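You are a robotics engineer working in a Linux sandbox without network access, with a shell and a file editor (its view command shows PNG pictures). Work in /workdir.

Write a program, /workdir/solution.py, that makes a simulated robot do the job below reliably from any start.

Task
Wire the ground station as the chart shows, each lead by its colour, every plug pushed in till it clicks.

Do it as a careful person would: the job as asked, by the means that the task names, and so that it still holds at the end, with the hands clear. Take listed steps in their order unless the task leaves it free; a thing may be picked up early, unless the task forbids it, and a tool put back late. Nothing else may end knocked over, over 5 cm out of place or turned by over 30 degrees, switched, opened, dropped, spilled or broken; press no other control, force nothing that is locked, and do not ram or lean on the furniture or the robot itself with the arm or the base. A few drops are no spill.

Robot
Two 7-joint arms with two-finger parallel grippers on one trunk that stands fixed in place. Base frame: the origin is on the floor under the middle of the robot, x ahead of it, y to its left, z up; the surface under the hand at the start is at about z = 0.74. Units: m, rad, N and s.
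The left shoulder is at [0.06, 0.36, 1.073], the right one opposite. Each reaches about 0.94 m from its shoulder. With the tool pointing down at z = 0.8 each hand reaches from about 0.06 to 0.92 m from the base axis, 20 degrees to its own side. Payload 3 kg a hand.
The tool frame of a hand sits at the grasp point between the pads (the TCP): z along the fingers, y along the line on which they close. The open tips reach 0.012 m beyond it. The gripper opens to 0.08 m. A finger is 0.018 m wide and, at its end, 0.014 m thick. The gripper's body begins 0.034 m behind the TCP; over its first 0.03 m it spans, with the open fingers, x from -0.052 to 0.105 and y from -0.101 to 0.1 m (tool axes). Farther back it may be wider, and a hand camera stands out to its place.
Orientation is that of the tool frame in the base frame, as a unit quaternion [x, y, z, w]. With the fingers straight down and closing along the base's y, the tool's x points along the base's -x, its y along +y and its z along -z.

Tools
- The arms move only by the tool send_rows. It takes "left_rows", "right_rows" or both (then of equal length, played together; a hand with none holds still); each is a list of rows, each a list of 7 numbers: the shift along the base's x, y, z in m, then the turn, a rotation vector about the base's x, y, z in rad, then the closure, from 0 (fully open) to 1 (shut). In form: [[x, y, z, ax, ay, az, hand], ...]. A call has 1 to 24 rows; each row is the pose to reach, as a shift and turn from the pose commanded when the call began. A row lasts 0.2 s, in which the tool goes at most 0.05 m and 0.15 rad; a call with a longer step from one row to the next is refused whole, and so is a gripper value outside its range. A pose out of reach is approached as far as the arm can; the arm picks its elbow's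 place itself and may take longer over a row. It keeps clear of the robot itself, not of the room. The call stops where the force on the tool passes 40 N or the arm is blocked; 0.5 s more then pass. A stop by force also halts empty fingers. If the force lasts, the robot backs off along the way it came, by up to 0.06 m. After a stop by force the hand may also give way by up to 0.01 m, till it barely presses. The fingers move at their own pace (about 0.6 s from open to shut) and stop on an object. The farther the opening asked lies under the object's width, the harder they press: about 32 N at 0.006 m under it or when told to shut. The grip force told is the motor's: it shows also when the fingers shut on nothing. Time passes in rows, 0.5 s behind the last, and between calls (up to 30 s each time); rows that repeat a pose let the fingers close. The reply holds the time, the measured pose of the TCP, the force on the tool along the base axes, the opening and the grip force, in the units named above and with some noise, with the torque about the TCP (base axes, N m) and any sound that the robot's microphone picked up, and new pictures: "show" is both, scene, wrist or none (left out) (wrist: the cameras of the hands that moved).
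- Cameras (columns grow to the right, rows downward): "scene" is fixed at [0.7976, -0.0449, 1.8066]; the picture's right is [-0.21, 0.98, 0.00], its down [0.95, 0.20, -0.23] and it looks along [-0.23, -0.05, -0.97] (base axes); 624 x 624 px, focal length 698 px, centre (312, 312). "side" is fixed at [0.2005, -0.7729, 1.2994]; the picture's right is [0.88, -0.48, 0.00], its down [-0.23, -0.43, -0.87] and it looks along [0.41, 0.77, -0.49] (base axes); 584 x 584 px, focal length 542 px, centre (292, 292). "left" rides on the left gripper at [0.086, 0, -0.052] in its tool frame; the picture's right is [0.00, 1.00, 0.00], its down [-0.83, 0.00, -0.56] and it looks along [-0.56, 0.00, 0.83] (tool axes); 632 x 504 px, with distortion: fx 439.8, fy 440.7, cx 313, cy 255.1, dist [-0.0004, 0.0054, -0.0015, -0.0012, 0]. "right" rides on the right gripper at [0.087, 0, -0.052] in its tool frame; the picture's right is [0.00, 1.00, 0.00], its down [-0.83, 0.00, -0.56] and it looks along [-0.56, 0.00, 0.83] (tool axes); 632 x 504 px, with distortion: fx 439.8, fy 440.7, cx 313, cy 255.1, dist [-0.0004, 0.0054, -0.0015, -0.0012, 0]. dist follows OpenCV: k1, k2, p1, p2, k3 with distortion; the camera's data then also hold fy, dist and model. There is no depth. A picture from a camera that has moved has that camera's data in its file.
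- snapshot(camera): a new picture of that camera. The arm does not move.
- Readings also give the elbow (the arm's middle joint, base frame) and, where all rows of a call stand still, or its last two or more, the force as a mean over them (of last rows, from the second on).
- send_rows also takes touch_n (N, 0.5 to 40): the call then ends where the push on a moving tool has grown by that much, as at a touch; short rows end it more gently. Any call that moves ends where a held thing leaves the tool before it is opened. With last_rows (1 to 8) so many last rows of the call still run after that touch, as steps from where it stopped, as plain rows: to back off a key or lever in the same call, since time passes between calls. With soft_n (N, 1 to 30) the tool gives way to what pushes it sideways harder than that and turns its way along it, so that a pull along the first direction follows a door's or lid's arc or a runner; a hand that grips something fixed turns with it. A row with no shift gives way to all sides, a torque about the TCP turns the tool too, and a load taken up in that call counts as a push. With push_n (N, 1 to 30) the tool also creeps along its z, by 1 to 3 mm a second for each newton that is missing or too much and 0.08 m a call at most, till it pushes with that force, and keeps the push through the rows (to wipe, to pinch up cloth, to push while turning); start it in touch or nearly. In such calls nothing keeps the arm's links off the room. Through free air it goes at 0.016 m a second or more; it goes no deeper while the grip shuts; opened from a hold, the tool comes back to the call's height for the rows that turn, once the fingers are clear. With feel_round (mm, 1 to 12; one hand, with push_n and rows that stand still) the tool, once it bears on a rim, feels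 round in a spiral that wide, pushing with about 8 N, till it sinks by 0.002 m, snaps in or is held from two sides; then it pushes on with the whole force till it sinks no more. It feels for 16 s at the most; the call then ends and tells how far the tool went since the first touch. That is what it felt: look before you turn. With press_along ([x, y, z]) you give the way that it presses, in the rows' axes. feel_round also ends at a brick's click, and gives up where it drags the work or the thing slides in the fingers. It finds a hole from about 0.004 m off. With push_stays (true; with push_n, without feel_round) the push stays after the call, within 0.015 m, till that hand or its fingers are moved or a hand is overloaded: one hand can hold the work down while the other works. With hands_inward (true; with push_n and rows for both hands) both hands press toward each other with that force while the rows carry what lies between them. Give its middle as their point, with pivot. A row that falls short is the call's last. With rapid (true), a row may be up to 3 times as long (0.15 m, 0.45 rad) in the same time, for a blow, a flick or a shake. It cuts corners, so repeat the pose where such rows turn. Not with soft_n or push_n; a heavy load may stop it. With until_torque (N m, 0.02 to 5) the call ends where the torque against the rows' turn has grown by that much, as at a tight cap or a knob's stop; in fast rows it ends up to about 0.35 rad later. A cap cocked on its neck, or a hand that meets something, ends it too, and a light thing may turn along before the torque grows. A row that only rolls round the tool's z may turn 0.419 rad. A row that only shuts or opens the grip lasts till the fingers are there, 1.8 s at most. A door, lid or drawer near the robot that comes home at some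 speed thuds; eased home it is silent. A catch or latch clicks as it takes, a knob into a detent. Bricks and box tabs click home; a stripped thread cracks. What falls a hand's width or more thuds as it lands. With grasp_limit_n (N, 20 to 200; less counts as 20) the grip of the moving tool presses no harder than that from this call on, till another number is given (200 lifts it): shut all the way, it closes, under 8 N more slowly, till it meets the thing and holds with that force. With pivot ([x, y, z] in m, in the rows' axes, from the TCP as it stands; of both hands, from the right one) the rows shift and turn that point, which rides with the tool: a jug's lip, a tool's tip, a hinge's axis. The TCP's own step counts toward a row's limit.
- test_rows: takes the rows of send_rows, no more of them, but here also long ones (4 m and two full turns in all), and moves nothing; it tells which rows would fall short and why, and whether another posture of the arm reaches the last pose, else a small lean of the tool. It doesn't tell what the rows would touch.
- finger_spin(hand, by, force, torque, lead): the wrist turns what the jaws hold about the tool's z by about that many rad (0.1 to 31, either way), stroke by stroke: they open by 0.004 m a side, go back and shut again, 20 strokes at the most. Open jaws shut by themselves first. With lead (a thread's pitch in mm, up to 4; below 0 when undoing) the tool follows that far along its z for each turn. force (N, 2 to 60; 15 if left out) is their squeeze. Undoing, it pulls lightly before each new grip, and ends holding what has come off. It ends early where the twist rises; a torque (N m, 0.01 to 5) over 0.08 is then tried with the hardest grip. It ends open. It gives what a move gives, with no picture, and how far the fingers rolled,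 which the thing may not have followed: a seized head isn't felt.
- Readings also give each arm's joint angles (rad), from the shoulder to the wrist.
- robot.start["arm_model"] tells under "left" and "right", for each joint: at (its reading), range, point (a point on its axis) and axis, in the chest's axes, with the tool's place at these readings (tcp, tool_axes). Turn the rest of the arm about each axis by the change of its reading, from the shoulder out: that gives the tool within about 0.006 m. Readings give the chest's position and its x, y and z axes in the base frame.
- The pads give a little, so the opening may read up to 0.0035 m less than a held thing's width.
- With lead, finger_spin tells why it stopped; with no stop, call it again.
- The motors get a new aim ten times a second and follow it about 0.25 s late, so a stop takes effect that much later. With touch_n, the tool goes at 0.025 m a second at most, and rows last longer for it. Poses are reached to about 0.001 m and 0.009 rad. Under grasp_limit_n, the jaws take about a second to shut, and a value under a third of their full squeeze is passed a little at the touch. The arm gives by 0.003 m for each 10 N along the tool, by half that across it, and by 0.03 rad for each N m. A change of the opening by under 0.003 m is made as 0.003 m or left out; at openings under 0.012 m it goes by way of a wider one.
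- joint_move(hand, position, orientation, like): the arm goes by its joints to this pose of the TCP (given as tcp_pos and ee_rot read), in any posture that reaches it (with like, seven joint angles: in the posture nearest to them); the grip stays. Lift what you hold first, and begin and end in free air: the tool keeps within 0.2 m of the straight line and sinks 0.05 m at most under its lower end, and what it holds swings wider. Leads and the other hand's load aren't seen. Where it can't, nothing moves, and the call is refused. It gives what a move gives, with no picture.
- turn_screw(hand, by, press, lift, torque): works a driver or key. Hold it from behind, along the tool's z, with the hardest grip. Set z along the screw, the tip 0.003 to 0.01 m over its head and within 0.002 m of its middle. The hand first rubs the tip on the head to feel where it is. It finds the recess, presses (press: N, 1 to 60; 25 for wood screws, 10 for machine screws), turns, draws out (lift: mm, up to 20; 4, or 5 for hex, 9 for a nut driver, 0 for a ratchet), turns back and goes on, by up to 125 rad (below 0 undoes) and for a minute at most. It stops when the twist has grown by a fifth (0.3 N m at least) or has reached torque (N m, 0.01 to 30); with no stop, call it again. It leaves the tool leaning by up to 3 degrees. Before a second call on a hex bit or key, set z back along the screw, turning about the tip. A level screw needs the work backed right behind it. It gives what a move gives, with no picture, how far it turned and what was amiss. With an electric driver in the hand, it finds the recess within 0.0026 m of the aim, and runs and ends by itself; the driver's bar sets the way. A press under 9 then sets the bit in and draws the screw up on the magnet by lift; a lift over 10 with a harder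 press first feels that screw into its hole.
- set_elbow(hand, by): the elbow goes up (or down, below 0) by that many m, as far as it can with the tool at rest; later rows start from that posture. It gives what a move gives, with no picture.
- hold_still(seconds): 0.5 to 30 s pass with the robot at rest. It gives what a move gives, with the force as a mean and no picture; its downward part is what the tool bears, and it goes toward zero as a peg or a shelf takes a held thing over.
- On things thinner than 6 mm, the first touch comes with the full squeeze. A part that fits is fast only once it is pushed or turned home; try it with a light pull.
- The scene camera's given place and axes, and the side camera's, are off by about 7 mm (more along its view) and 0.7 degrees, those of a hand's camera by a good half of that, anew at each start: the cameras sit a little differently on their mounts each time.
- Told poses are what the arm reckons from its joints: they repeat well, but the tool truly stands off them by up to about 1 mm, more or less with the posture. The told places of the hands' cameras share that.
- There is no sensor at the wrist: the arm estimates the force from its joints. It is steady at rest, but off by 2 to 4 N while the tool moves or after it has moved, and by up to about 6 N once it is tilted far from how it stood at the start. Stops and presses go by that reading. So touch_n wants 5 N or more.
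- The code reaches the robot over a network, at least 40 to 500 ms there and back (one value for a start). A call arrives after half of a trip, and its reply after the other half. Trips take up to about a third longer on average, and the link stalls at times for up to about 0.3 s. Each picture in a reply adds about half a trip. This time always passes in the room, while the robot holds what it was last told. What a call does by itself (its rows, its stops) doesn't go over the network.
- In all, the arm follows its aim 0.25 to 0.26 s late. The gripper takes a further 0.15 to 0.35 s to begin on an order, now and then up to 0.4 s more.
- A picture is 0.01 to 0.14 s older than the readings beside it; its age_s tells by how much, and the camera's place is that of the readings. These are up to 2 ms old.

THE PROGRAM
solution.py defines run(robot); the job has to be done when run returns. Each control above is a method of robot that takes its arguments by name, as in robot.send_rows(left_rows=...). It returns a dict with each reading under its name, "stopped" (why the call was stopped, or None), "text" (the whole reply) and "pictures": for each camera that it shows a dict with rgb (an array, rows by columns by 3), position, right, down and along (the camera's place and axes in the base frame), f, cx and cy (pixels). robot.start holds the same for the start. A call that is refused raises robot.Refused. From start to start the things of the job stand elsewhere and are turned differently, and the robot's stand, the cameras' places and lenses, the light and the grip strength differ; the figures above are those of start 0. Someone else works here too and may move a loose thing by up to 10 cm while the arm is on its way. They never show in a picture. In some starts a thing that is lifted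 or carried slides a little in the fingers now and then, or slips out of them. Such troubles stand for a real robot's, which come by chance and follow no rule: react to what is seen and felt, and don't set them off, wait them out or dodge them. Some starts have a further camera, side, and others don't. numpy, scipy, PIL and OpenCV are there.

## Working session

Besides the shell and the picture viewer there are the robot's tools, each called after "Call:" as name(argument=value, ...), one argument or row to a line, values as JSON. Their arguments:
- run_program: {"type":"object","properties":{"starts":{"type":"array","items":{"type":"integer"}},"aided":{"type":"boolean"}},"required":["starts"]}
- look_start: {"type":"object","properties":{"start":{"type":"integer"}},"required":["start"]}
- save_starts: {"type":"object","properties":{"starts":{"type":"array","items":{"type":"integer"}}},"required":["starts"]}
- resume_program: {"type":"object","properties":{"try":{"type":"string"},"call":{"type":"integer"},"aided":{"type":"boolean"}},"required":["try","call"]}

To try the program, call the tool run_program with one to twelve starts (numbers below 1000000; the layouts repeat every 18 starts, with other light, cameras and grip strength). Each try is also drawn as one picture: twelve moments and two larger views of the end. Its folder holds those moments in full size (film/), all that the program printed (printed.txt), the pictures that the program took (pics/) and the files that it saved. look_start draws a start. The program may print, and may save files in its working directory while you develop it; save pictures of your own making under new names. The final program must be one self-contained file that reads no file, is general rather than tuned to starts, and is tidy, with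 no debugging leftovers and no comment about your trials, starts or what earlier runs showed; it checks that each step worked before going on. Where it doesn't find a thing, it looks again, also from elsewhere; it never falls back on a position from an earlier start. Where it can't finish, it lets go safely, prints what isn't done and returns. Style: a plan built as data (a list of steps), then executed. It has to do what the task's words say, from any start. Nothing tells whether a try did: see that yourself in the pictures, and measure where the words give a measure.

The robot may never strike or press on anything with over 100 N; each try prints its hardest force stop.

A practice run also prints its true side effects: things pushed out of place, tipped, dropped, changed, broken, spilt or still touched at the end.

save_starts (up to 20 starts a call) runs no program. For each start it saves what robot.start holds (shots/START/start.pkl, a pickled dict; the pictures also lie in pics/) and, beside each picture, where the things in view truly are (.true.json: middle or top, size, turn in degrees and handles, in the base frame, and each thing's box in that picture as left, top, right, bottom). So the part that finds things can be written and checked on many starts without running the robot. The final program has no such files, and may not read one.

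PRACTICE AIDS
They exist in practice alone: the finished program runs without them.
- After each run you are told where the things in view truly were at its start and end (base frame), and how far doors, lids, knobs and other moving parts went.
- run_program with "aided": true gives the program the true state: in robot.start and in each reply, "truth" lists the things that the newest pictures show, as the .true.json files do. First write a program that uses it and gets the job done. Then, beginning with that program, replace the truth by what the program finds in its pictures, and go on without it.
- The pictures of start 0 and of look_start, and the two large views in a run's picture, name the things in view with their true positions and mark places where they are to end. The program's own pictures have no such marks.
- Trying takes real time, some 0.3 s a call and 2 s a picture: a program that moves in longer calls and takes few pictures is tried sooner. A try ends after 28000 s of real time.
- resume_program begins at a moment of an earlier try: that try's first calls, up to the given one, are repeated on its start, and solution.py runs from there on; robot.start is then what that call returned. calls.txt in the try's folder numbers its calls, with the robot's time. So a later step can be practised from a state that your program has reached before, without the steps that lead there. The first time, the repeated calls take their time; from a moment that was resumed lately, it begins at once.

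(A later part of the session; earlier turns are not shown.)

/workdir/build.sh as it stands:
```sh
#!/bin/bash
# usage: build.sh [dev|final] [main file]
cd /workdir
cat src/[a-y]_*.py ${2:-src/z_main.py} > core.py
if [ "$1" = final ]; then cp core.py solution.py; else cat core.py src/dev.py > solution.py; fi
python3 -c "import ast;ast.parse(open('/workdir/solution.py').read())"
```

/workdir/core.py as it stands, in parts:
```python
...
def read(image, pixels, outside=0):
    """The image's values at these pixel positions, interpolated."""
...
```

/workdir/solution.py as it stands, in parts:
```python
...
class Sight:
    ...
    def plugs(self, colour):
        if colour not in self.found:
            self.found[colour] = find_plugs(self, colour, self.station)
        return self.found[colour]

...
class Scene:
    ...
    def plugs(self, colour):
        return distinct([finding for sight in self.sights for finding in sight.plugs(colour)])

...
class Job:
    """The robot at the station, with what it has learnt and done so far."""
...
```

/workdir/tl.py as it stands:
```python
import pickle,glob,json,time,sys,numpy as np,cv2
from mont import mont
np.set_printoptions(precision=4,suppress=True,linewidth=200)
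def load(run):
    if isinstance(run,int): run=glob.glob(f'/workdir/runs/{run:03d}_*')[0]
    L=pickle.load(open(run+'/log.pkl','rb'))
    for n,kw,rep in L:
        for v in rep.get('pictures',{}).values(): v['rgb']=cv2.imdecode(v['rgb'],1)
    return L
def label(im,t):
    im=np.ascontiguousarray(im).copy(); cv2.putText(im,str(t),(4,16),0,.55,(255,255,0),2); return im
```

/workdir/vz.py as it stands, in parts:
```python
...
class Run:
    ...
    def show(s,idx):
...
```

```bash
cd /workdir && cp final_v1.py solution.py; python3 tr.py 025_start216:0:520 | cut -c1-170 | grep -v "held \|INSPECT\|PRESS" | head -120
```

```text
== 025_start216
    [1 569.6] PLAN g>w b>w w>b | d4w 9b 7b 8w 4w i
    [1 569.6] DRAW_BACK [-0.22 0.08] #4white
    [2 571.9] choose_grip -> (None)
    [3 577.1] look_closely -> (None)
    [5 583.4] choose_grip -> (None)
    [6 588.8] look_closely -> (None)
    [9 597.9] choose_grip -> (None)
    [10 603.2] look_closely -> (None)
    [10 603.2] choose_grip -> (G(9.0 right [-206.2 -203.1 14.4 10° 11.0°] off80 shift crowded side))
    [10 603.2] choose_grip -> (G(9.0 right [-206.5 -203.2 13.3 7° 3.0°] off72 shift crowded side))
    [10 603.2] choose_grip -> (G(9.1 right [-209.1 -204.0 13.3 23° 3.0°] off72 shift crowded side))
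    [10 603.2] choose_grip -> (G(10.8 right [-249.8 -129.1 13.3 9° 3.0°] off64 shift crowded side))
    [10 603.2] choose_grip -> (G(11.0 left [-252.6 -132.0 13.3 12° 3.0°] off64 shift crowded side))
    [10 603.2] choose_grip -> (G(12.5 right [-257.5 -138.2 13.3 18° 3.0°] off64 shift crowded side))
    [10 603.2] choose_grip -> (G(12.7 right [-273.0 -163.2 13.3 77° 3.0°] off80 shift crowded))
    [10 603.2] choose_grip -> (G(11.9 right [-260.1 -201.7 13.3 -8° 3.0°] off88 shift crowded side))
    [10 603.2] choose_grip -> (G(13.1 right [-272.8 -161.1 14.4 91° 11.0°] off64 shift crowded side))
    [10 603.2] choose_grip -> (G(12.2 right [-267.9 -193.7 13.3 -14° 3.0°] off96 shift crowded side))
    [10 603.2] choose_grip -> (G(12.7 right [-265.2 -196.9 13.3 -29° 3.0°] off96 shift crowded side))
    [10 603.2] choose_grip -> (G(10.8 right [-259.2 -202.7 13.3 -9° 3.0°] off64 shift crowded side))
    [16 623.1] take -> None
    [18 633.4] draw_out -> None
    [18 633.4] Step lay_aside failed: the white plug couldn't be laid aside
    [22 644.8] PLAN g>w b>w w>b | d4w 9b 7b 8w 4w i
    [22 644.8] DRAW_BACK [-0.22 0.08] #4white
    [26 656.5] choose_grip -> (None)
    [27 663.2] look_closely -> ([-41.8 -104.3 5.9 -4° -1.7°])
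    [27 663.2] choose_grip -> (G(5.1 right [-81.7 -101.3 13.3 -4° 3.0°] off40 shift))
    [32 675.2] take -> None
    [38 697.3] choose_grip -> (None)
    [39 704.1] look_closely -> ([-41.2 -94.6 5.8 -7° -2.4°])
    [39 704.1] choose_grip -> (G(6.3 right [-177.4 -142.4 13.3 56° 3.0°] off160 shift))
    [44 718.1] take -> G(6.3 right [-177.4 -142.4 13.3 56° 3.0°] off160 shift)
    [44 718.1] free_spot -> [-295.7 -179.5 13.3 56° 3.0°]
    [48 737.8] shift -> True
    [51 746.5] PLAN g>w b>w w>b | 9b 7b d8w 4w 8w i
    [51 746.5] WIRE #9blue
    [52 749.7] choose_grip -> (G(1.8 right [-70.7 -179.3 18.0 -21° 3.0°] off2 D crowded))
    [53 753.3] look_closely -> ([-68.1 -179.6 6.2 -3° -1.8°])
    [53 753.3] choose_grip -> (G(1.8 right [-70.1 -179.5 18.0 -21° 3.0°] off2 D crowded))
    [58 763.0] take -> G(1.8 right [-69.1 -179.5 20.5 -21° 3.1°] off2 D crowded)
    [59 770.7] carry -> True
    [61 778.2] < r row4 sank snap
    [63 786.7] push_home -> True
    [63 786.7] WIRE #7blue
    [64 789.6] survey -> #4white[-154.9 -103.7 6.1 19° -0.0°] #7blue[-88.4 -157.9 6.0 -22° 0.0°] #8white[-154.9 -103.7 6.1 19° -0.0°]
    [64 789.6] choose_grip -> (G(0.4 right [-90.2 -157.1 15.0 -22° 3.0°] off2 D))
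    [65 793.1] look_closely -> ([-88.0 -158.2 6.2 -22° -1.6°])
    [65 793.1] choose_grip -> (G(0.6 right [-94.4 -155.6 15.0 -22° 3.0°] off7 D))
    [70 802.8] take -> G(0.6 right [-94.4 -155.6 15.0 -22° 3.0°] off7 D)
    [71 809.0] carry -> True
    [73 815.7] < r row4 sank snap
    [76 820.8] push_home -> True
    [77 823.5] survey -> #4white[-111.5 -83.6 6.0 40° -0.7°] #8white[-134.4 -117.5 5.9 33° -0.6°]
    [77 823.5] PLAN g>w b>w | 8w 4w i
    [77 823.5] WIRE #8white
    [78 826.1] survey -> #4white[-111.2 -83.7 6.0 40° -0.7°] #8white[-134.2 -117.7 5.9 32° -0.4°]
    [78 826.1] choose_grip -> (G(6.3 right [-268.1 -229.9 13.3 14° 3.0°] off176 shift))
    [79 829.8] look_closely -> ([-136.5 -117.3 7.3 22° 3.3°])
    [79 829.8] choose_grip -> (G(5.7 right [-240.3 -151.2 13.3 -2° 3.0°] off112 shift))
    [84 840.9] take -> G(5.7 right [-240.3 -151.2 13.3 -2° 3.0°] off112 shift)
    [84 840.9] free_spot -> [-363.2 -165.6 13.3 -2° 3.0°]
    [88 860.0] shift -> True
    [89 863.0] survey -> #4white[-150.0 -130.2 6.0 41° -0.3°] #8white[-204.8 -167.8 6.1 0° 0.8°]
    [89 863.0] choose_grip -> (G(6.1 right [-252.7 -167.2 13.3 -9° 3.0°] off48 shift))
    [90 866.5] look_closely -> ([-199.9 -169.8 7.1 -180° -1.0°])
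    [90 866.5] choose_grip -> (G(2.4 right [-197.9 -169.8 18.0 180° 3.0°] off2 D crowded))
    [95 880.0] < r row3 touch None
    [95 880.0] take -> None
    [100 899.6] survey -> #4white[-144.5 -126.3 6.0 41° -0.1°] #8white[-203.4 -156.1 6.0 -3° 0.4°]
    [100 899.6] choose_grip -> (G(6.0 right [-243.3 -155.8 13.3 -3° 3.0°] off40 shift))
    [101 903.4] look_closely -> ([-202.1 -156.8 6.8 -2° -0.3°])
    [101 903.4] choose_grip -> (G(6.0 right [-242.0 -155.5 13.3 -6° 3.0°] off40 shift))
    [106 913.3] take -> G(6.0 right [-242.0 -155.5 13.3 -6° 3.0°] off40 shift)
    [106 913.3] free_spot -> [-299.4 -156.5 13.3 -6° 3.0°]
    [107 916.3] < r row6 touch None
    [110 927.4] shift -> False
    [111 930.3] survey -> #4white[-138.5 -136.7 6.0 31° -0.2°] #8white[-213.1 -165.4 6.0 -6° 0.4°]
    [111 930.3] choose_grip -> (G(7.0 right [-252.9 -161.3 13.3 -6° 3.0°] off40 shift))
    [112 933.8] look_closely -> ([-212.3 -165.5 6.3 -6° -2.2°])
    [112 933.8] choose_grip -> (G(7.0 right [-252.1 -161.6 13.3 -6° 3.0°] off40 shift))
    [117 943.6] take -> G(7.0 right [-252.1 -161.6 13.3 -6° 3.0°] off40 shift)
    [117 943.6] free_spot -> [-299.2 -166.8 13.3 -6° 3.0°]
    [118 946.3] < r row5 touch None
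    [120 956.1] shift -> False
    [121 958.9] survey -> #4white[-138.8 -137.8 6.0 33° -0.2°] #8white[-213.2 -169.5 5.9 -1° 0.8°]
    [121 958.9] choose_grip -> (G(8.0 right [-253.2 -168.9 13.3 -2° 3.0°] off40 shift))
    [122 962.5] look_closely -> ([-212.8 -169.9 6.4 -2° -1.2°])
    [122 962.5] choose_grip -> (G(8.0 right [-252.8 -169.2 13.3 -2° 3.0°] off40 shift))
    [127 972.6] take -> G(8.0 right [-252.8 -169.2 13.3 -2° 3.0°] off40 shift)
    [127 972.6] free_spot -> [-299.4 -170.0 13.3 -2° 3.0°]
    [128 975.3] < r row5 touch None
    [130 985.2] shift -> False
    [131 988.1] survey -> #4white[-141.9 -137.8 6.0 37° -0.1°] #8white[-215.1 -173.0 6.1 -2° 0.0°]
    [131 988.1] choose_grip -> (G(9.0 right [-255.1 -171.4 13.3 -2° 3.0°] off40 shift))
    [132 991.8] look_closely -> ([-214.6 -172.9 6.4 -2° -1.9°])
    [132 991.8] choose_grip -> (G(9.0 right [-254.6 -171.2 13.3 -2° 3.0°] off40 shift))
    [137 1001.5] take -> G(9.0 right [-254.6 -171.2 13.3 -2° 3.0°] off40 shift)
    [137 1001.5] free_spot -> [-299.4 -169.0 13.3 -2° 3.0°]
    [138 1004.1] < r row5 touch None
    [140 1014.4] shift -> False
    [140 1014.4] Step wire failed: the white plug didn't go into MONITOR IN
    [141 1017.4] survey -> #4white[-142.3 -141.5 6.0 35° -0.2°] #8white[-217.2 -176.4 6.0 -2° 0.3°]
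    [141 1017.4] PLAN b>w | 4w 8w i
    [141 1017.4] WIRE #4white
    [142 1019.2] survey -> #4white[-142.5 -141.7 6.0 35° -0.1°] #8white[-217.2 -176.4 6.0 -3° 0.7°]
    [142 1019.2] choose_grip -> (G(5.5 right [-144.1 -142.8 18.0 35° 3.0°] off2 D crowded side))
    [143 1022.9] look_closely -> ([-141.5 -141.5 6.5 35° -3.0°])
    [143 1022.9] choose_grip -> (G(4.6 right [-143.1 -142.7 18.0 35° 3.0°] off2 D crowded side))
    [148 1033.1] take -> G(4.6 right [-143.1 -142.7 18.0 35° 3.0°] off2 D crowded side)
    [150 1046.0] carry -> True
    [152 1052.2] < r row4 sank snap
    [154 1060.8] push_home -> True
    [154 1060.8] WIRE #8white
    [155 1063.5] survey -> #8white[-207.6 -159.1 6.0 -3° -0.3°]
    [155 1063.5] choose_grip -> (G(5.1 right [-255.5 -158.6 13.3 10° 3.0°] off48 shift))
    [156 1067.1] look_closely -> ([-207.0 -159.3 6.5 -4° -2.6°])
    [156 1067.1] choose_grip -> (G(4.1 right [-209.0 -159.2 18.0 -4° 3.0°] off2 D crowded))
    [161 1076.9] take -> G(4.1 right [-208.3 -158.5 19.2 -3° 2.9°] off2 D crowded side)
```

View /workdir/runs/025_start216/film.png

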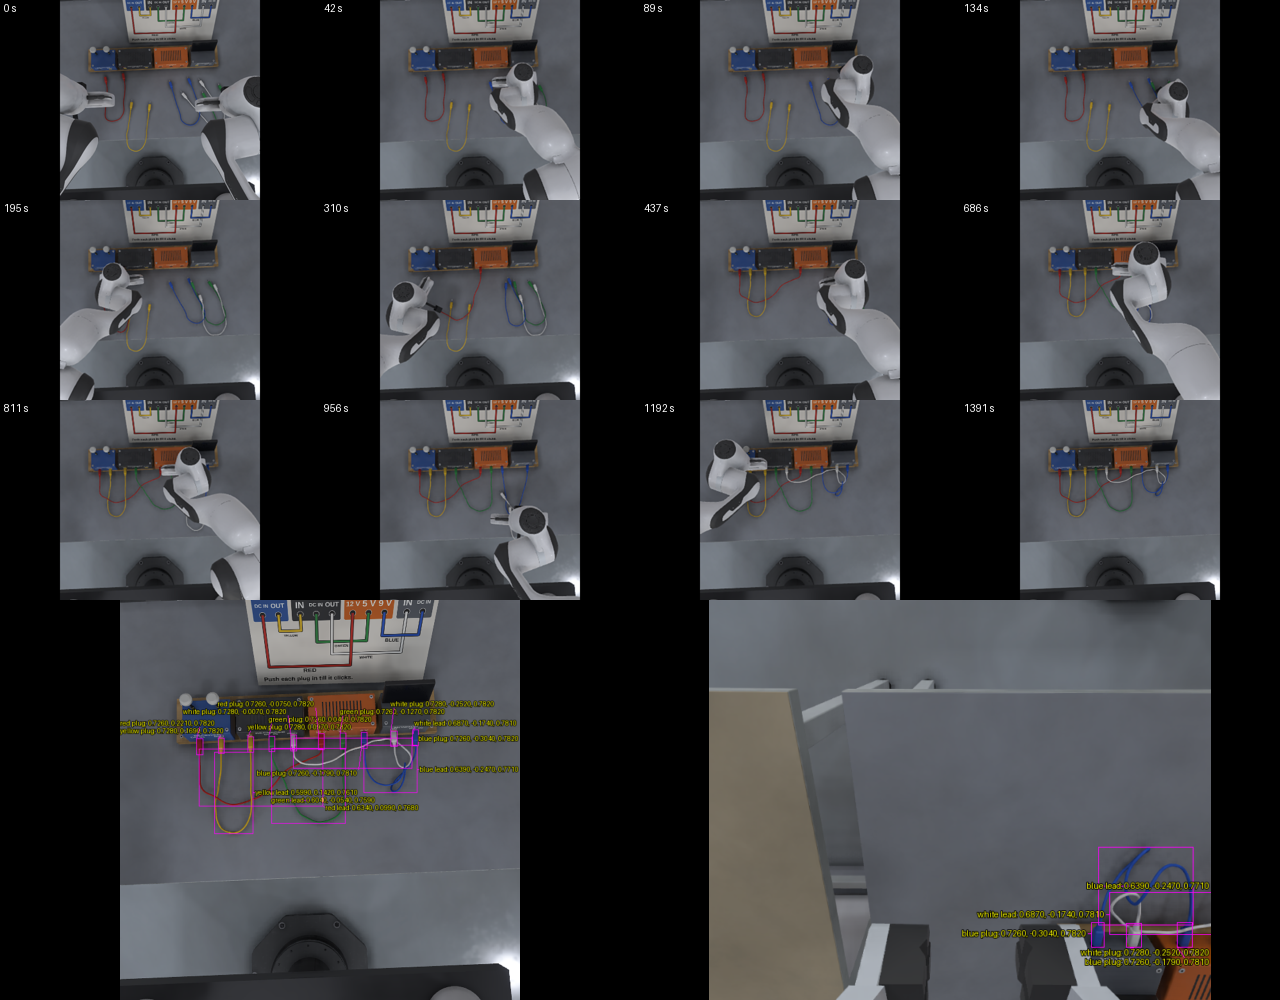

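```bash
cd /workdir && cat > src/hide.py <<'E'


# throwaway: hide a socket's plug from the survey till its lead has been drawn out
_wire0, _survey0, _draw0 = Job.wire, Job.survey, Job.draw_out
_hide = {"now": None, "count": 0, "done": set()}
def _wire(job, socket):
    _hide["count"] += 1
    if _hide["count"] % 3 == int(abs(sum(job.arms.robot.start["left_tcp_pos"])) * 1e4) % 3 and socket not in _hide["done"]:
        _hide["now"] = socket; _hide["done"].add(socket); print("   HIDDEN")
    try: return _wire0(job, socket)
    finally: _hide["now"] = None
def _survey(job, needed):
    scene = _survey0(job, needed)
    job.plugs.pop(_hide["now"], None)
    return scene
def _draw(job, scene, socket):
    _draw0(job, scene, socket); _hide["now"] = None
Job.wire, Job.survey, Job.draw_out = _wire, _survey, _draw
E
./build.sh dev && cat src/hide.py >> solution.py
```

```text
(no output)
```

Call:
run_program(
  starts=[300,305,310,314],
  aided=true,
)

```text
start 300: the program ran to its end; ended at 1146 s after 387 calls; force stops 0; side effects: none; picture: runs/026_start300/film.png
truly, at the start (base frame, m): yellow lead middle [0.422, 0.129, 0.743]; yellow plug middle [0.545, 0.193, 0.746], turned -81.0 degrees; yellow plug middle [0.558, 0.104, 0.746], turned -81.0 degrees; green lead middle [0.393, -0.357, 0.743]; green plug middle [0.473, -0.246, 0.746], turned -55.0 degrees; green plug middle [0.524, -0.32, 0.746], turned -55.0 degrees; white lead middle [0.39, -0.149, 0.744]; white plug middle [0.521, -0.098, 0.746], turned -84.0 degrees; white plug middle [0.522, -0.187, 0.747], turned -89.0 degrees; red lead middle [0.439, 0.266, 0.743]; red plug middle [0.513, 0.38, 0.746], turned -52.0 degrees; red plug middle [0.569, 0.309, 0.746], turned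 -52.0 degrees; blue lead middle [0.4, -0.154, 0.743]; blue plug middle [0.499, -0.061, 0.746], turned -67.0 degrees; blue plug middle [0.537, -0.143, 0.746], turned -68.0 degrees; wiring chart middle [0.847, -0.104, 0.873], turned -86.0 degrees
truly, at the end (base frame, m): yellow lead middle [0.45, 0.179, 0.759]; yellow plug middle [0.578, 0.219, 0.782], turned -90.0 degrees; yellow plug middle [0.578, 0.147, 0.782], turned -90.0 degrees; green lead middle [0.453, 0.012, 0.759]; green plug middle [0.576, 0.095, 0.782], turned -90.0 degrees; green plug middle [0.576, -0.077, 0.782], turned -90.0 degrees; white lead middle [0.466, -0.1, 0.759]; white plug middle [0.578, 0.043, 0.782], turned -90.0 degrees; white plug middle [0.578, -0.202, 0.782], turned -90.0 degrees; red lead middle [0.469, 0.123, 0.764]; red plug middle [0.576, 0.271, 0.782], turned -90.0 degrees; red plug middle [0.576, -0.025, 0.782], turned -90.0 degrees; blue lead middle [0.455, -0.166, 0.76]; blue plug middle [0.576, -0.129, 0.782], turned -90.0 degrees; blue plug middle [0.576, -0.254, 0.782], turned -90.0 degrees
real 830s cpu 77s; All plugs are in. | robot 1145.5

start 305: the program ran to its end; ended at 1316 s after 515 calls; force stops 1, the hardest at 40 N; side effects: none; picture: runs/026_start305/film.png
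truly, at the start (base frame, m): yellow lead middle [0.326, -0.012, 0.743]; yellow plug middle [0.414, 0.095, 0.746], turned -59.0 degrees; yellow plug middle [0.463, 0.019, 0.746], turned -62.0 degrees; green lead middle [0.332, -0.424, 0.743]; green plug middle [0.458, -0.373, 0.746], turned -87.0 degrees; green plug middle [0.462, -0.463, 0.746], turned -87.0 degrees; white lead middle [0.349, -0.225, 0.743]; white plug middle [0.494, -0.219, 0.746], turned -115.0 degrees; white plug middle [0.455, -0.3, 0.746], turned -115.0 degrees; red lead middle [0.385, 0.108, 0.743]; red plug middle [0.458, 0.224, 0.746], turned -51.0 degrees; red plug middle [0.514, 0.154, 0.746], turned -51.0 degrees; blue lead middle [0.292, -0.108, 0.743]; blue plug middle [0.429, -0.094, 0.746], turned -102.0 degrees; blue plug middle [0.407, -0.182, 0.746], turned -104.0 degrees; wiring chart middle [0.757, -0.046, 0.873], turned -89.0 degrees
truly, at the end (base frame, m): yellow lead middle [0.399, 0.085, 0.759]; yellow plug middle [0.528, 0.119, 0.782], turned -90.0 degrees; yellow plug middle [0.528, 0.047, 0.782], turned -90.0 degrees; green lead middle [0.403, -0.088, 0.759]; green plug middle [0.526, -0.005, 0.782], turned -90.0 degrees; green plug middle [0.526, -0.177, 0.782], turned -90.0 degrees; white lead middle [0.412, -0.187, 0.759]; white plug middle [0.528, -0.057, 0.782], turned -90.0 degrees; white plug middle [0.528, -0.302, 0.782], turned -90.0 degrees; red lead middle [0.419, 0.022, 0.765]; red plug middle [0.526, 0.171, 0.782], turned -90.0 degrees; red plug middle [0.526, -0.125, 0.782], turned -90.0 degrees; blue lead middle [0.4, -0.283, 0.76]; blue plug middle [0.526, -0.229, 0.782], turned -90.0 degrees; blue plug middle [0.526, -0.354, 0.782], turned -90.0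 degrees
real 977s cpu 91s; All plugs are in. | robot 1315.8

start 310: the program ran to its end; ended at 1184 s after 428 calls; force stops 0; side effects: none; picture: runs/026_start310/film.png
truly, at the start (base frame, m): yellow lead middle [0.385, 0.31, 0.743]; yellow plug middle [0.522, 0.287, 0.746], turned -118.0 degrees; yellow plug middle [0.479, 0.208, 0.746], turned -118.0 degrees; green lead middle [0.396, -0.172, 0.743]; green plug middle [0.526, -0.13, 0.746], turned -91.0 degrees; green plug middle [0.524, -0.22, 0.746], turned -91.0 degrees; white lead middle [0.331, 0.021, 0.743]; white plug middle [0.465, 0.013, 0.746], turned -106.0 degrees; white plug middle [0.442, -0.063, 0.746], turned -114.0 degrees; red lead middle [0.482, 0.439, 0.743]; red plug middle [0.58, 0.535, 0.746], turned -65.0 degrees; red plug middle [0.618, 0.454, 0.746], turned -65.0 degrees; blue lead middle [0.424, 0.1, 0.743]; blue plug middle [0.551, 0.152, 0.746], turned -86.0 degrees; blue plug middle [0.555, 0.062, 0.746], turned -93.0 degrees
truly, at the end (base frame, m): yellow lead middle [0.451, 0.266, 0.758]; yellow plug middle [0.578, 0.319, 0.782], turned -90.0 degrees; yellow plug middle [0.578, 0.247, 0.782], turned -90.0 degrees; green lead middle [0.453, 0.112, 0.759]; green plug middle [0.576, 0.195, 0.782], turned -90.0 degrees; green plug middle [0.576, 0.023, 0.782], turned -90.0 degrees; white lead middle [0.461, 0.017, 0.759]; white plug middle [0.578, 0.143, 0.782], turned -90.0 degrees; white plug middle [0.578, -0.102, 0.782], turned -90.0 degrees; red lead middle [0.469, 0.223, 0.765]; red plug middle [0.576, 0.371, 0.782], turned -90.0 degrees; red plug middle [0.576, 0.075, 0.782], turned -90.0 degrees; blue lead middle [0.451, -0.079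, 0.76]; blue plug middle [0.576, -0.029, 0.782], turned -90.0 degrees; blue plug middle [0.576, -0.154, 0.782], turned -90.0 degrees
real 908s cpu 84s; All plugs are in. | robot 1183.8

start 314: the program ran to its end; ended at 1144 s after 389 calls; force stops 0; side effects: none; picture: runs/026_start314/film.png
truly, at the start (base frame, m): yellow lead middle [0.524, 0.1, 0.743]; yellow plug middle [0.627, 0.193, 0.746], turned -67.0 degrees; yellow plug middle [0.663, 0.111, 0.746], turned -67.0 degrees; green lead middle [0.365, -0.206, 0.741]; green plug middle [0.502, -0.206, 0.746], turned -109.0 degrees; green plug middle [0.472, -0.291, 0.746], turned -109.0 degrees; white lead middle [0.463, -0.205, 0.743]; white plug middle [0.601, -0.194, 0.746], turned -104.0 degrees; white plug middle [0.579, -0.281, 0.746], turned -104.0 degrees; red lead middle [0.511, 0.36, 0.743]; red plug middle [0.645, 0.333, 0.746], turned -120.0 degrees; red plug middle [0.6, 0.256, 0.746], turned -120.0 degrees; blue lead middle [0.49, -0.055, 0.743]; blue plug middle [0.584, 0.045, 0.746], turned -62.0 degrees; blue plug middle [0.626, -0.035, 0.746], turned -62.0 degrees
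truly, at the end (base frame, m): yellow lead middle [0.55, 0.121, 0.759]; yellow plug middle [0.678, 0.169, 0.782], turned -90.0 degrees; yellow plug middle [0.678, 0.097, 0.782], turned -90.0 degrees; green lead middle [0.553, -0.04, 0.758]; green plug middle [0.676, 0.045, 0.782], turned -90.0 degrees; green plug middle [0.676, -0.127, 0.782], turned -90.0 degrees; white lead middle [0.597, -0.178, 0.77]; white plug middle [0.678, -0.007, 0.782], turned -90.0 degrees; white plug middle [0.678, -0.252, 0.782], turned -90.0 degrees; red lead middle [0.569, 0.073, 0.765]; red plug middle [0.676, 0.221, 0.782], turned -90.0 degrees; red plug middle [0.676, -0.075, 0.782], turned -90.0 degrees; blue lead middle [0.55, -0.237, 0.761]; blue plug middle [0.676, -0.179, 0.782], turned -90.0 degrees; blue plug middle [0.676, -0.304, 0.782], turned -90.0 degrees
real 852s cpu 74s; All plugs are in. | robot 1144.0
```

```bash
cd /workdir && cp final_v1.py solution.py; for r in runs/026_*; do echo == $r; grep -E "HIDDEN|draw_out|failed|  F |<.*(force|block)" -B2 $r/trace.txt | grep -E "HIDDEN|draw_out|failed|  F |<|take|shift ->" | cut -c1-200; done
```

```text
== runs/026_start300
[33 95.6]    HIDDEN
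[49 151.7]   shift -> True
[49 151.7]   draw_out -> None
[125 401.2]    HIDDEN
[141 452.6]   shift -> True
[141 452.6]   draw_out -> None
[185 598.7]    HIDDEN
[201 657.4]   shift -> True
[201 657.4]   draw_out -> None
[320 999.9]   take -> G(0.0 left [-19.0 34.5 50.5 -0° 3.0°] off5 D)
[321 1002.8]    F left [-23.6, 5.7, 9.8]
[342 1048.9]   take -> G(0.0 right [-18.0 -85.1 51.4 -0° 3.0°] off5 D)
[343 1051.8]    F right [-24.2, -2.6, 10.2]
[364 1094.7]   take -> G(0.0 right [-17.6 -210.1 51.4 -0° 3.0°] off5 D)
[365 1097.5]    F right [-25.1, 0.0, 8.3]
== runs/026_start305
[45 122.3]    HIDDEN
[62 171.6]   shift -> True
[62 171.6]   draw_out -> None
[109 311.7]   take -> G(5.3 left [-90.0 197.5 13.3 34° 3.0°] off80 shift)
[111 318.2]    < stopped in row 3 (left hand): the force on the tool changed by as much as was asked; the commanded pose now lies on the row's line, as far along as th None
[141 404.2]    HIDDEN
[157 451.2]   shift -> True
[157 451.2]   draw_out -> None
[213 612.8]    HIDDEN
[226 645.8]    < stopped in row 1 (right hand): the force on the tool passed its limit at 40 N (the readings are from after the stop); the commanded pose is now the me None
[234 666.0]   shift -> True
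[234 666.0]   draw_out -> None
[284 834.6]    HIDDEN
[300 883.9]   shift -> True
[300 883.9]   draw_out -> None
[321 941.7]   take -> G(0.0 left [-19.0 262.5 50.5 -0° 3.0°] off5 D)
[322 944.3]    F left [-25.5, 2.2, 6.4]
[354 1004.1]   take -> G(0.0 right [-22.0 87.1 50.3 1° 3.0°] off5 D)
[355 1006.7]    F right [-23.6, -7.7, 9.3]
[398 1084.9]   take -> G(0.0 right [-19.4 -136.8 50.3 1° 3.0°] off5 D)
[399 1087.5]    F right [-24.6, -4.7, 7.4]
[429 1144.5] Step inspect failed: not every plug is home
[447 1178.6]   take -> G(0.0 right [-18.0 -261.8 50.3 1° 3.0°] off5 D)
[448 1181.2]    F right [-25.6, -0.8, 6.9]
[456 1197.7] Step inspect failed: not every plug is home
[483 1251.1] Step inspect failed: not every plug is home
== runs/026_start310
[20 48.4]    HIDDEN
[37 96.2]   shift -> True
[37 96.2]   draw_out -> None
[125 376.0]    HIDDEN
[141 428.5]   shift -> True
[141 428.5]   draw_out -> None
[185 564.4]    HIDDEN
[202 615.3]   shift -> True
[202 615.3]   draw_out -> None
[281 869.8]    HIDDEN
[297 920.8]   shift -> True
[297 920.8]   draw_out -> None
[394 1119.1]   take -> G(0.0 right [-18.6 -137.8 50.1 -0° 3.0°] off5 D)
[395 1121.7]    F right [-25.5, -2.4, 7.4]
[416 1159.4]   take -> G(0.0 right [-19.1 -262.8 50.1 -0° 3.0°] off5 D)
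[417 1162.0]    F right [-25.7, -1.1, 8.4]
== runs/026_start314
[71 215.6]    HIDDEN
[87 272.1]   shift -> True
[87 272.1]   draw_out -> None
[142 454.0]    HIDDEN
[158 508.2]   shift -> True
[158 508.2]   draw_out -> None
[199 647.0]    HIDDEN
[210 683.0]    < stopped in row 6 (right hand): the force on the tool changed by as much as was asked; the commanded pose now lies on the row's line, as far along as t None
[211 684.4]   take -> None
[213 695.3]   draw_out -> None
[311 980.9]   take -> G(0.0 left [-19.0 86.5 50.5 0° 3.0°] off5 D)
[312 983.6]    F left [-25.5, 7.8, 7.2]
[322 1005.5]   take -> G(0.0 right [-19.8 34.4 50.4 0° 3.0°] off5 D)
[323 1008.2]    F right [-25.1, -5.2, 10.1]
[344 1049.9]   take -> G(0.0 right [-19.7 -85.6 50.4 0° 3.0°] off5 D)
[345 1052.7]    F right [-25.0, -2.8, 7.6]
```

```bash
cd /workdir && python3 tr.py 026_start305:222:235 | cut -c1-200 | tail -12; grep -E "INSPECT|PRESS|inspect" runs/026_start305/trace.txt | cut -c1-150; python3 - <<'E'
from vz import *
R=Run('026_start305'); R.show(range(223,231))
E
```

```text
== 026_start305
[315 930.3] PRESS #0red
[326 951.4] PRESS #1yellow
[337 971.4] PRESS #2yellow
[348 991.7] PRESS #3green
[359 1014.3] PRESS #4white
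[370 1034.4] PRESS #5red
[381 1054.5] PRESS #6green
[392 1074.5] PRESS #7blue
[403 1094.8] PRESS #8white
[414 1114.8] PRESS #9blue
[427 1139.6] INSPECT 0 True 0.127 [0.4 0.3 0.  0.1 0. ]
[427 1139.6] INSPECT 1 True 0.126 [1.3 0.1 0.  0.1 0. ]
[427 1139.6] INSPECT 2 True 0.11 [ 1.  -0.1  0.   0.3  0. ]
[427 1139.6] INSPECT 5 True 0.105 [ 1.9 -0.3  0.  -0.5  0. ]
[427 1139.6] INSPECT 6 True 0.13 [ 0.7 -0.2  0.  -0.3  0. ]
[427 1139.6] INSPECT 7 True 0.113 [ 0.3  0.1  0.  -0.   0. ]
[428 1142.5] INSPECT 3 True 0.118 [ 0.7  0.8  0.  -0.1  0. ]
[428 1142.5] INSPECT 4 True 0.092 [0.6 0.6 0.  0.  0. ]
[428 1142.5] INSPECT 8 True 0.089 [-1.6 -0.5  0.   0.3  0. ]
[428 1142.5] INSPECT 9 True 0.119 [-1.5 -0.5  0.  -0.1  0. ]
[429 1144.5] Step inspect failed: not every plug is home
[430 1146.7] PRESS #8white
[441 1168.2] PRESS #9blue
[454 1192.8] INSPECT 0 True 0.129 [ 0.5  0.1  0.  -0.   0. ]
[454 1192.8] INSPECT 1 True 0.127 [ 1.3 -0.1  0.   0.   0. ]
[454 1192.8] INSPECT 2 True 0.112 [ 1.  -0.2  0.   0.4  0. ]
[454 1192.8] INSPECT 5 True 0.104 [ 1.3 -0.5  0.  -0.6  0. ]
[454 1192.8] INSPECT 6 True 0.13 [-0.1 -0.5  0.  -0.5  0. ]
[454 1192.8] INSPECT 7 True 0.113 [-0.3 -0.1  0.   0.1  0. ]
[455 1195.8] INSPECT 3 True 0.117 [ 0.6  0.5  0.  -0.1  0. ]
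[455 1195.8] INSPECT 4 True 0.093 [ 0.7  0.2  0.  -0.1  0. ]
[455 1195.8] INSPECT 8 True 0.087 [-1.8 -0.2  0.  -0.   0. ]
[455 1195.8] INSPECT 9 True 0.118 [-1.9 -0.1  0.  -0.3  0. ]
[456 1197.7] Step inspect failed: not every plug is home
[457 1199.9] PRESS #8white
[468 1221.6] PRESS #9blue
[481 1246.2] INSPECT 0 True 0.127 [ 0.6  0.1  0.  -0.1  0. ]
[481 1246.2] INSPECT 1 True 0.125 [1.2 0.1 0.  0.4 0. ]
[481 1246.2] INSPECT 2 True 0.111 [ 1.  -0.   0.   0.2  0. ]
[481 1246.2] INSPECT 5 True 0.106 [ 0.3 -0.6  0.  -0.4  0. ]
[481 1246.2] INSPECT 6 True 0.13 [-0.1 -0.3  0.   0.1  0. ]
[481 1246.2] INSPECT 7 True 0.111 [-0.5 -0.   0.   0.1  0. ]
[482 1249.2] INSPECT 3 True 0.12 [ 0.5  0.4  0.  -0.1  0. ]
[482 1249.2] INSPECT 4 True 0.093 [ 0.4  0.1  0.  -0.   0. ]
[482 1249.2] INSPECT 8 True 0.087 [-1.9 -0.2  0.  -0.1  0. ]
[482 1249.2] INSPECT 9 True 0.119 [-1.8 -0.2  0.  -0.1  0. ]
[483 1251.1] Step inspect failed: not every plug is home
[486 1257.2] PRESS #8white
[497 1279.5] PRESS #9blue
[510 1304.6] INSPECT 0 True 0.125 [ 0.2 -0.   0.   0.   0. ]
[510 1304.6] INSPECT 1 True 0.125 [ 1.  -0.1  0.   0.4  0. ]
[510 1304.6] INSPECT 2 True 0.112 [ 0.8 -0.3  0.   0.3  0. ]
[510 1304.6] INSPECT 5 True 0.106 [ 1.1  0.6  0.  -0.6  0. ]
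[510 1304.6] INSPECT 6 True 0.133 [ 1.2  0.3  0.  -0.2  0. ]
[510 1304.6] INSPECT 7 True 0.118 [ 0.9  0.3  0.  -0.1  0. ]
[511 1307.6] INSPECT 3 True 0.118 [ 0.4  0.6  0.  -0.   0. ]
[511 1307.6] INSPECT 4 True 0.092 [ 0.5  0.3  0.  -0.1  0. ]
[511 1307.6] INSPECT 8 True 0.086 [-0.1  0.6  0.   0.1  0. ]
[511 1307.6] INSPECT 9 True 0.126 [-0.2  0.4  0.  -0.3  0. ]
[512 1309.5]   inspect -> None
223 send_rows {'touch_n': 10, 'right_rows': 7} 641.4  
     right [-224.6 -415.3   20.7] [157.5  11.1] last row [ 0.     0.    -0.059  0.     0.     0.     1.   ] F [1.4, 0.5, 1.3] w 0.0 q [0.12, 0.286, -0.471, 2.848, 0.534, 0.269, -3.629]
224 send_rows {'right_rows': 3} 643.0  
     right [-224.6 -415.3   20.7] [157.5  11.1] last row [0.  0.  0.  0.  0.  0.  0.8] F [1.4, 0.6, 1.2] w 0.0161 q [0.12, 0.286, -0.473, 2.848, 0.534, 0.269, -3.629]
225 send_rows {'touch_n': 7, 'right_rows': 6} 644.8  
     right [-224.5 -415.4   14.3] [157.5  11.1] last row [ 0.      0.     -0.0067  0.      0.      0.      0.8   ] F [0.1, -0.1, 0.6] w 0.0161 q [-0.051, 0.291, -0.332, 2.848, 0.429, 0.23, -3.555]
226 send_rows {'right_rows': 3} 645.8 stopped in row 1 (right hand): the force on the tool passed its limit at 40 N (the reading 
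     right [-224.3 -415.5   14.3] [157.6  11.1] last row [0. 0. 0. 0. 0. 0. 1.] F [-0.1, 0.3, 2.6] w 0.0039 q [-0.052, 0.291, -0.33, 2.848, 0.429, 0.23, -3.557]
     {'stops so far': '1, the hardest at 40 N', 'stopped in row 1 (right hand)': 'the force on the tool passed its limit at 40 N (the readings are from after the stop); the commanded pose is now the measured one'}
227 send_rows {'touch_n': 10, 'right_rows': 11} 650.4  
     right [-281.6 -400.4   32.5] [157.5  10.5] last row [-0.0572  0.0146  0.018  -0.0012 -0.0018 -0.0038  1.    ] F [1.8, 0.1, 0.7] w 0.0028 q [0.155, 0.155, -0.557, 3.037, 0.456, 0.176, -3.609]
     {'stops so far': '1, the hardest at 40 N'}
228 send_rows {'touch_n': 7, 'right_rows': 3} 651.7  
     right [-281.5 -400.3   19. ] [157.5  11. ] last row [ 0.     0.    -0.013  0.     0.     0.     1.   ] F [1.5, -0.2, -0.5] w 0.0028 q [-0.068, 0.22, -0.316, 3.007, 0.529, 0.136, -3.663]
     {'stops so far': '1, the hardest at 40 N'}
229 send_rows {'right_rows': 3} 653.2  
     right [-281.5 -400.2   19. ] [157.6  11. ] last row [0.  0.  0.  0.  0.  0.  0.8] F [1.3, -0.2, -0.3] w 0.0156 q [-0.068, 0.22, -0.316, 3.007, 0.529, 0.136, -3.663]
     {'stops so far': '1, the hardest at 40 N'}
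230 send_rows {'touch_n': 8, 'right_rows': 18} 654.5  
     right [-281.3 -400.5   36.9] [157.5  11. ] last row [0.     0.     0.2007 0.     0.     0.     0.8   ] F [0.6, 1.1, 1.6] w 0.0156 q [0.363, 0.15, -0.75, 3.032, 0.497, 0.216, -3.637]
     {'right hand out of reach, approached as far as the arm can': 'row 2 (row 2: joint 4, 7 at its end (1 is at the shoulder); short by 0.006 m and 0.0 rad)', 'stops so far': '1, the hardest at 40 N'}
```

```bash
cd /workdir && cat src/f_raised.py
```

```text
# ---------------------------------------------------------------- plugs off the table

# How far a plug is likely to be from where it is expected, in the fingers and in a socket.
HELD = np.array([0.002, 0.0007, 0.002, 0.04, 0.1])
SEATED = np.array([0.002, 0.0015, 0.0, 0.04, 0.0])
WELL_SEEN = 0.045


def slopes_of(image, blur):
    """An image's rise along its columns and rows."""
    return np.stack(np.gradient(cv2.GaussianBlur(image.astype(np.float32), (0, 0), blur))[::-1], -1)


def plug_edges(view, plug):
    """Points on a plug's edges as seen from behind, each with the way to its brighter side in the picture."""
    points = [plug_outline(view, plug)]
    shape = view.cover([place(plug, part) for part in PLUG_PARTS[:2]])
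    ways = [view.sample(slopes_of(shape, 2), place(plug, points[0]))]
    # The boot's side is darker than the faces that look backward at its two ends.
    for ring, outward in ((PLUG_PARTS[1][:9], 1), (PLUG_PARTS[1][16:25], -1)):
        points.append(np.column_stack([np.interp(np.linspace(0.5, 7.5, 22), range(9), axis) for axis in ring.T]))
        pixels = view.project(place(plug, points[-1]))
        across = np.gradient(pixels, axis=0)[:, ::-1] * [1, -1]
        ways.append(outward * across * np.sign(((pixels - pixels[[0, -1]].mean(axis=0)) * across).sum(axis=1))[:, None])
    ways = np.vstack(ways)
    return np.vstack(points), ways / np.maximum(np.linalg.norm(ways, axis=1), 1e-9)[:, None]


def fit_raised_plug(view, colour, guess, spread):
    """The pose of a plug that is held or stands in a socket, and how well the picture's edges bear it out."""
    image = view.balanced()
    if colour == "white":
        strength = image.min(axis=2)
    else:
        hue, span = HUES[colour]
        strength = np.ptp(image, axis=2) * hue_mask(cv2.cvtColor(image, cv2.COLOR_RGB2HSV), hue, span + 8, 0.15)
    scale = cv2.GaussianBlur(cv2.dilate(strength, np.ones((15, 15), np.uint8)), (0, 0), 4)[..., None] + 0.05
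    coarse, fine = (blur * slopes_of(strength, blur) / scale for blur in (2.0, 1.0))

    def pose(change):
        return np.array([*place(guess, spread[:3] * change[:3]), *(guess + spread * change)[3:]])

    def doubt(change):
        return 0.0012 * np.log1p(change ** 2).sum(axis=-1)

    def misfit(change, points, ways):
        return doubt(change) - (view.sample(fine, place(pose(change), points)) * ways).sum(axis=1).mean()

    starts = []
    shifts = grid(np.arange(-5, 5.1), [-1, 0, 1], np.arange(-5, 5.1, 0.5) if spread[2] else [0], [0], [0])
    for turn in np.outer(np.arange(-5, 5.1, 0.5), np.eye(5)[spread.argmax()]):
        changes, turned = shifts + turn, pose(turn)
        points, ways = plug_edges(view, turned)
        moved = place(turned, points) + place(guess, spread[:3] * changes[:, None, :3]) - guess[:3]
        scores = (view.sample(coarse, moved) * ways).sum(axis=2).mean(axis=1) - doubt(changes)
        starts.append((scores.max(), changes[scores.argmax()]))
    fits = []
    for _, change in sorted(starts, key=lambda start: -start[0])[:3]:
        for _ in range(2):
            fit = minimize(misfit, change, plug_edges(view, pose(change)), "Nelder-Mead",
                           options={"initial_simplex": change + 0.3 * np.eye(6, 5, -1), "xatol": 0.01})
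            change = fit.x
        fits.append(fit)
    best = min(fits, key=lambda fit: fit.fun)
    return pose(best.x), doubt(best.x) - best.fun
```

```bash
cd /workdir && python3 - <<'E'
from vz import *
import re
rows=[]
for d in sorted(glob.glob('/workdir/runs/02[2-6]*')+glob.glob('/workdir/runs/01[6-8]*')):
    try: T=open(d+'/trace.txt').read()
    except: continue
    L=pickle.load(open(d+'/log.pkl','rb'))
    by={}
    for m in re.finditer(r'\[(\d+) [\d.]+\] INSPECT (\d) True ([\d.]+) \[\s*(\S+)\s+(\S+)',T):
        c,s=int(m[1]),int(m[2]); h='left' if s<5 else 'right'
        by.setdefault((c,h),[]).append(float(m[4]))
    for (c,h),v in by.items():
        q=L[c][2][h+'_joint angles']; rows.append((min(v),max(v),d[-13:],c,h,q))
rows.sort()
for r in rows[:14]+rows[-6:]: print(r)
a=np.array([(r[0],r[1],max(abs(r[5][2]),abs(r[5][4]))) for r in rows])
for lo,hi in((0,.2),(.2,.4),(.4,.6),(.6,.9),(.9,1.3),(1.3,4)):
    k=(a[:,2]>=lo)&(a[:,2]<hi)
    if k.any(): print(lo,hi,k.sum(),a[k,0].min(),a[k,1].max(),a[k,:2].mean().round(2),a[k,:2].std().round(2))
E
```

```text
(-1.9, -1.8, '/026_start305', 455, 'right', [-1.674, -0.56, 1.728, 2.351, 0.672, 1.016, -0.433])
(-1.9, -1.8, '/026_start305', 482, 'right', [-1.663, -0.595, 1.716, 2.347, 0.703, 1.04, -0.456])
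(-1.6, -1.5, '/026_start305', 428, 'right', [-1.681, -0.525, 1.742, 2.356, 0.635, 0.991, -0.407])
(-0.8, 0.0, '/024_start225', 403, 'right', [0.318, 0.588, 0.232, 1.642, -0.045, 1.075, 0.564])
(-0.7, -0.6, '/026_start314', 385, 'right', [0.058, 0.48, 0.08, 1.801, -0.017, 1.03, 0.145])
(-0.6, -0.5, '/024_start224', 417, 'right', [0.024, 0.48, 0.115, 1.805, -0.031, 1.031, 0.143])
(-0.6, -0.3, '/026_start310', 423, 'right', [0.658, 0.529, -0.044, 1.724, 0.14, 1.038, 0.539])
(-0.6, -0.2, '/017_start105', 442, 'right', [-0.103, 0.391, 0.346, 1.974, -0.105, 0.974, 0.291])
(-0.6, 0.6, '/017_start109', 412, 'right', [0.627, 0.654, -0.059, 1.508, 0.143, 1.131, 0.513])
(-0.5, -0.3, 's/017_start96', 503, 'right', [-0.325, 0.393, 0.489, 2.005, -0.187, 0.969, 0.269])
(-0.5, 0.3, '/026_start305', 481, 'right', [-1.491, -0.651, 1.801, 2.234, 0.784, 1.107, -0.197])
(-0.5, 1.0, '/026_start314', 384, 'right', [0.23, 0.586, 0.143, 1.634, -0.024, 1.087, 0.374])
(-0.4, -0.2, '/017_start116', 400, 'left', [0.34, 0.738, 0.204, 1.382, -0.054, 1.183, 0.532])
(-0.4, -0.1, '/016_start103', 323, 'right', [-0.246, 0.52, 0.426, 1.792, -0.208, 1.056, 0.264])
(0.9, 1.2, '/026_start305', 510, 'right', [0.34, 0.164, 0.026, 2.288, 0.066, 0.855, 0.311])
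(0.9, 1.6, '/016_start102', 356, 'left', [-0.332, 0.305, 0.614, 2.161, -0.159, 0.897, 0.387])
(0.9, 1.7, '/018_start131', 371, 'left', [-0.147, 0.712, 0.457, 1.491, -0.269, 1.176, 0.368])
(0.9, 1.7, '/023_start211', 463, 'left', [0.087, 0.56, 0.25, 1.688, -0.094, 1.073, 0.365])
(1.1, 1.1, '/016_start104', 306, 'left', [0.117, 0.641, 0.494, 1.632, -0.225, 1.091, 0.665])
(1.2, 1.4, '/024_start217', 409, 'left', [0.267, 0.41, 0.054, 1.916, 0.038, 0.983, 0.293])
0 0.2 112 -0.7 1.8 0.42 0.52
0.2 0.4 39 -0.8 2.1 0.36 0.55
0.4 0.6 27 -0.5 1.7 0.44 0.51
0.6 0.9 4 -0.3 1.9 0.61 0.74
1.3 4 6 -1.9 1.9 -0.62 1.28
```

```bash
cd /workdir && python3 - <<'E'
from vz import *
R=Run('026_start305')
last=None
for i,(n,kw,r) in enumerate(R.L):
    q=np.array(r['right_joint angles'])
    if n!='send_rows' or (abs(q[[2,4]]).max()>0.9 and (last is None or abs(q-last).max()>0.45)):
        print(i,n,kw.get('hand',''),q,np.round(r['right_tcp_pos'],3)); last=q
E
sed -n '228,245p;428,432p;482,488p' runs/026_start305/calls.txt; grep -c . runs/026_start305/calls.txt; grep -n joint_move runs/026_start305/calls.txt
```

```text
0 start  [-0.089 -0.206  0.002  2.344 -0.002  1.004 -0.089] [ 0.53  -0.402  1.055]
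52 send_rows  [-0.916 -0.147  1.77   2.723  0.269  0.377  0.799] [ 0.35  -0.077  0.859]
53 send_rows  [-1.339 -0.284  2.262  2.686  0.602  0.304  0.562] [ 0.35  -0.077  0.819]
56 send_rows  [-1.531 -0.534  2.546  2.557  1.134  0.267  0.161] [ 0.35  -0.077  0.753]
61 send_rows  [-0.778 -0.291  2.     2.793  0.778  0.304  0.677] [ 0.255 -0.055  0.819]
62 send_rows  [-0.11  -0.4    1.297  2.819  0.7    0.531  0.737] [ 0.255 -0.054  0.879]
65 send_rows  [-0.272  0.183  0.595  2.724 -1.131  0.223  1.648] [ 0.405 -0.182  0.82 ]
68 send_rows  [-0.152  0.433  0.438  2.58  -1.609  0.265  2.058] [ 0.405 -0.181  0.758]
70 send_rows  [-0.658  0.286  0.459  2.655 -1.087  0.087  0.841] [ 0.478 -0.354  0.811]
76 send_rows  [-1.026  0.154  0.976  2.608 -0.401  0.314  0.3  ] [ 0.525 -0.354  0.879]
78 send_rows  [-1.079 -0.253  2.011  2.777  0.869  0.311 -0.967] [ 0.332 -0.109  0.824]
82 send_rows  [-1.461 -0.539  2.473  2.574  1.351  0.335 -1.316] [ 0.342 -0.089  0.754]
84 send_rows  [-1.548 -0.597  2.028  2.529  1.117  0.565 -0.471] [ 0.478 -0.229  0.819]
115 joint_move left [-0.911 -0.787  0.855  2.403  0.443  1.721 -0.375] [ 0.374 -0.303  1.099]
144 send_rows  [-1.281 -0.375  0.979  2.346  0.265  1.196 -0.497] [ 0.481 -0.472  1.04 ]
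148 send_rows  [-0.771 -0.939  1.681  2.576  1.232  0.955  0.738] [ 0.366 -0.081  0.86 ]
161 send_rows  [-1.274 -0.763  2.149  2.519  1.333  0.588  0.522] [ 0.397 -0.123  0.766]
165 send_rows  [-1.429 -0.834  2.21   2.051  0.977  0.738  0.154] [0.476 0.046 0.81 ]
174 send_rows  [-1.501 -0.531  2.039  2.555  0.99   0.515  0.115] [ 0.466 -0.206  0.824]
183 send_rows  [-0.515 -0.571  1.162  2.641  0.675  0.836  0.365] [ 0.4   -0.133  0.959]
186 send_rows  [-1.421 -0.361  2.152  2.632  0.756  0.377  0.3  ] [ 0.413 -0.135  0.823]
194 send_rows  [-1.787 -0.689  2.419  2.145  0.805  0.588  0.045] [ 0.524 -0.057  0.79 ]
198 send_rows  [-1.927  0.805  2.271  2.412 -0.363  1.669  0.642] [ 0.374 -0.303  1.099]
199 joint_move right [ 0.253 -0.485 -0.094  2.436  0.023  1.564  0.166] [ 0.374 -0.302  1.099]
232 send_rows  [ 0.89   0.159 -1.197  3.032  0.581  0.295 -3.643] [ 0.268 -0.483  0.787]
234 send_rows  [ 2.04   0.841 -2.456  2.957  0.49   1.157 -3.653] [ 0.279 -0.484  0.96 ]
235 send_rows  [ 1.805  1.403 -2.138  2.416  0.721  1.986 -1.035] [ 0.366 -0.317  1.089]
237 joint_move right [ 0.257 -0.482 -0.098  2.435  0.023  1.566  0.164] [ 0.374 -0.302  1.1  ]
254 send_rows  [-1.11  -0.785  1.637  2.985  1.433  0.749  0.747] [ 0.329 -0.36   0.824]
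260 send_rows  [-1.332 -0.709  1.901  2.602  1.253  0.66  -0.133] [ 0.444 -0.225  0.819]
287 send_rows  [-1.302 -0.377  1.     2.339  0.267  1.203 -0.487] [ 0.482 -0.472  1.039]
349 send_rows  [-1.435 -0.789  2.065  2.077  0.944  0.831  0.066] [ 0.518 -0.005  0.859]
386 send_rows  [-1.669 -0.749  2.182  2.328  1.161  0.611 -0.401] [ 0.519 -0.176  0.79 ]
426 send_rows  [-1.    -0.634  1.203  2.621  0.757  0.932 -0.398] [ 0.459 -0.292  0.959]
427 send_rows  [-1.511 -0.579  1.836  2.246  0.717  1.049 -0.152] [ 0.519 -0.177  0.91 ]
432 send_rows  [-1.812 -0.618  2.079  2.452  1.089  0.583 -0.635] [ 0.521 -0.302  0.819]
453 send_rows  [-1.021 -0.66   1.218  2.615  0.78   0.958 -0.41 ] [ 0.46  -0.292  0.96 ]
454 send_rows  [-1.506 -0.618  1.822  2.234  0.752  1.082 -0.175] [ 0.519 -0.176  0.909]
459 send_rows  [-1.78  -0.656  2.046  2.445  1.127  0.623 -0.654] [ 0.521 -0.302  0.82 ]
480 send_rows  [-1.038 -0.688  1.236  2.611  0.81   0.974 -0.436] [ 0.46  -0.292  0.96 ]
481 send_rows  [-1.491 -0.651  1.801  2.234  0.784  1.107 -0.197] [ 0.518 -0.177  0.909]
484 send_rows  [-0.995 -0.86   0.906  2.395  0.489  1.763 -0.431] [ 0.374 -0.303  1.099]
485 joint_move right [ 0.258 -0.483 -0.094  2.436  0.017  1.566  0.169] [ 0.374 -0.303  1.099]
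228 651.7 s send_rows
229 653.2 s send_rows
230 654.5 s send_rows
231 655.8 s send_rows
232 657.0 s send_rows
233 658.3 s send_rows
234 666.0 s send_rows
235 671.3 s send_rows
236 672.5 s send_rows
237 677.3 s joint_move
238 678.2 s send_rows
239 681.9 s send_rows
240 683.7 s send_rows
241 686.7 s send_rows
242 688.3 s send_rows
243 690.2 s send_rows
244 691.6 s send_rows
245 703.1 s send_rows
428 1142.5 s send_rows
429 1144.5 s send_rows
430 1146.7 s send_rows
431 1149.9 s send_rows
432 1151.9 s send_rows
482 1249.2 s send_rows
483 1251.1 s send_rows
484 1253.3 s send_rows
485 1256.2 s joint_move
486 1257.2 s send_rows
487 1260.6 s send_rows
488 1262.5 s send_rows
515
115:115 332.5 s joint_move
199:199 579.0 s joint_move
237:237 677.3 s joint_move
485:485 1256.2 s joint_move
```

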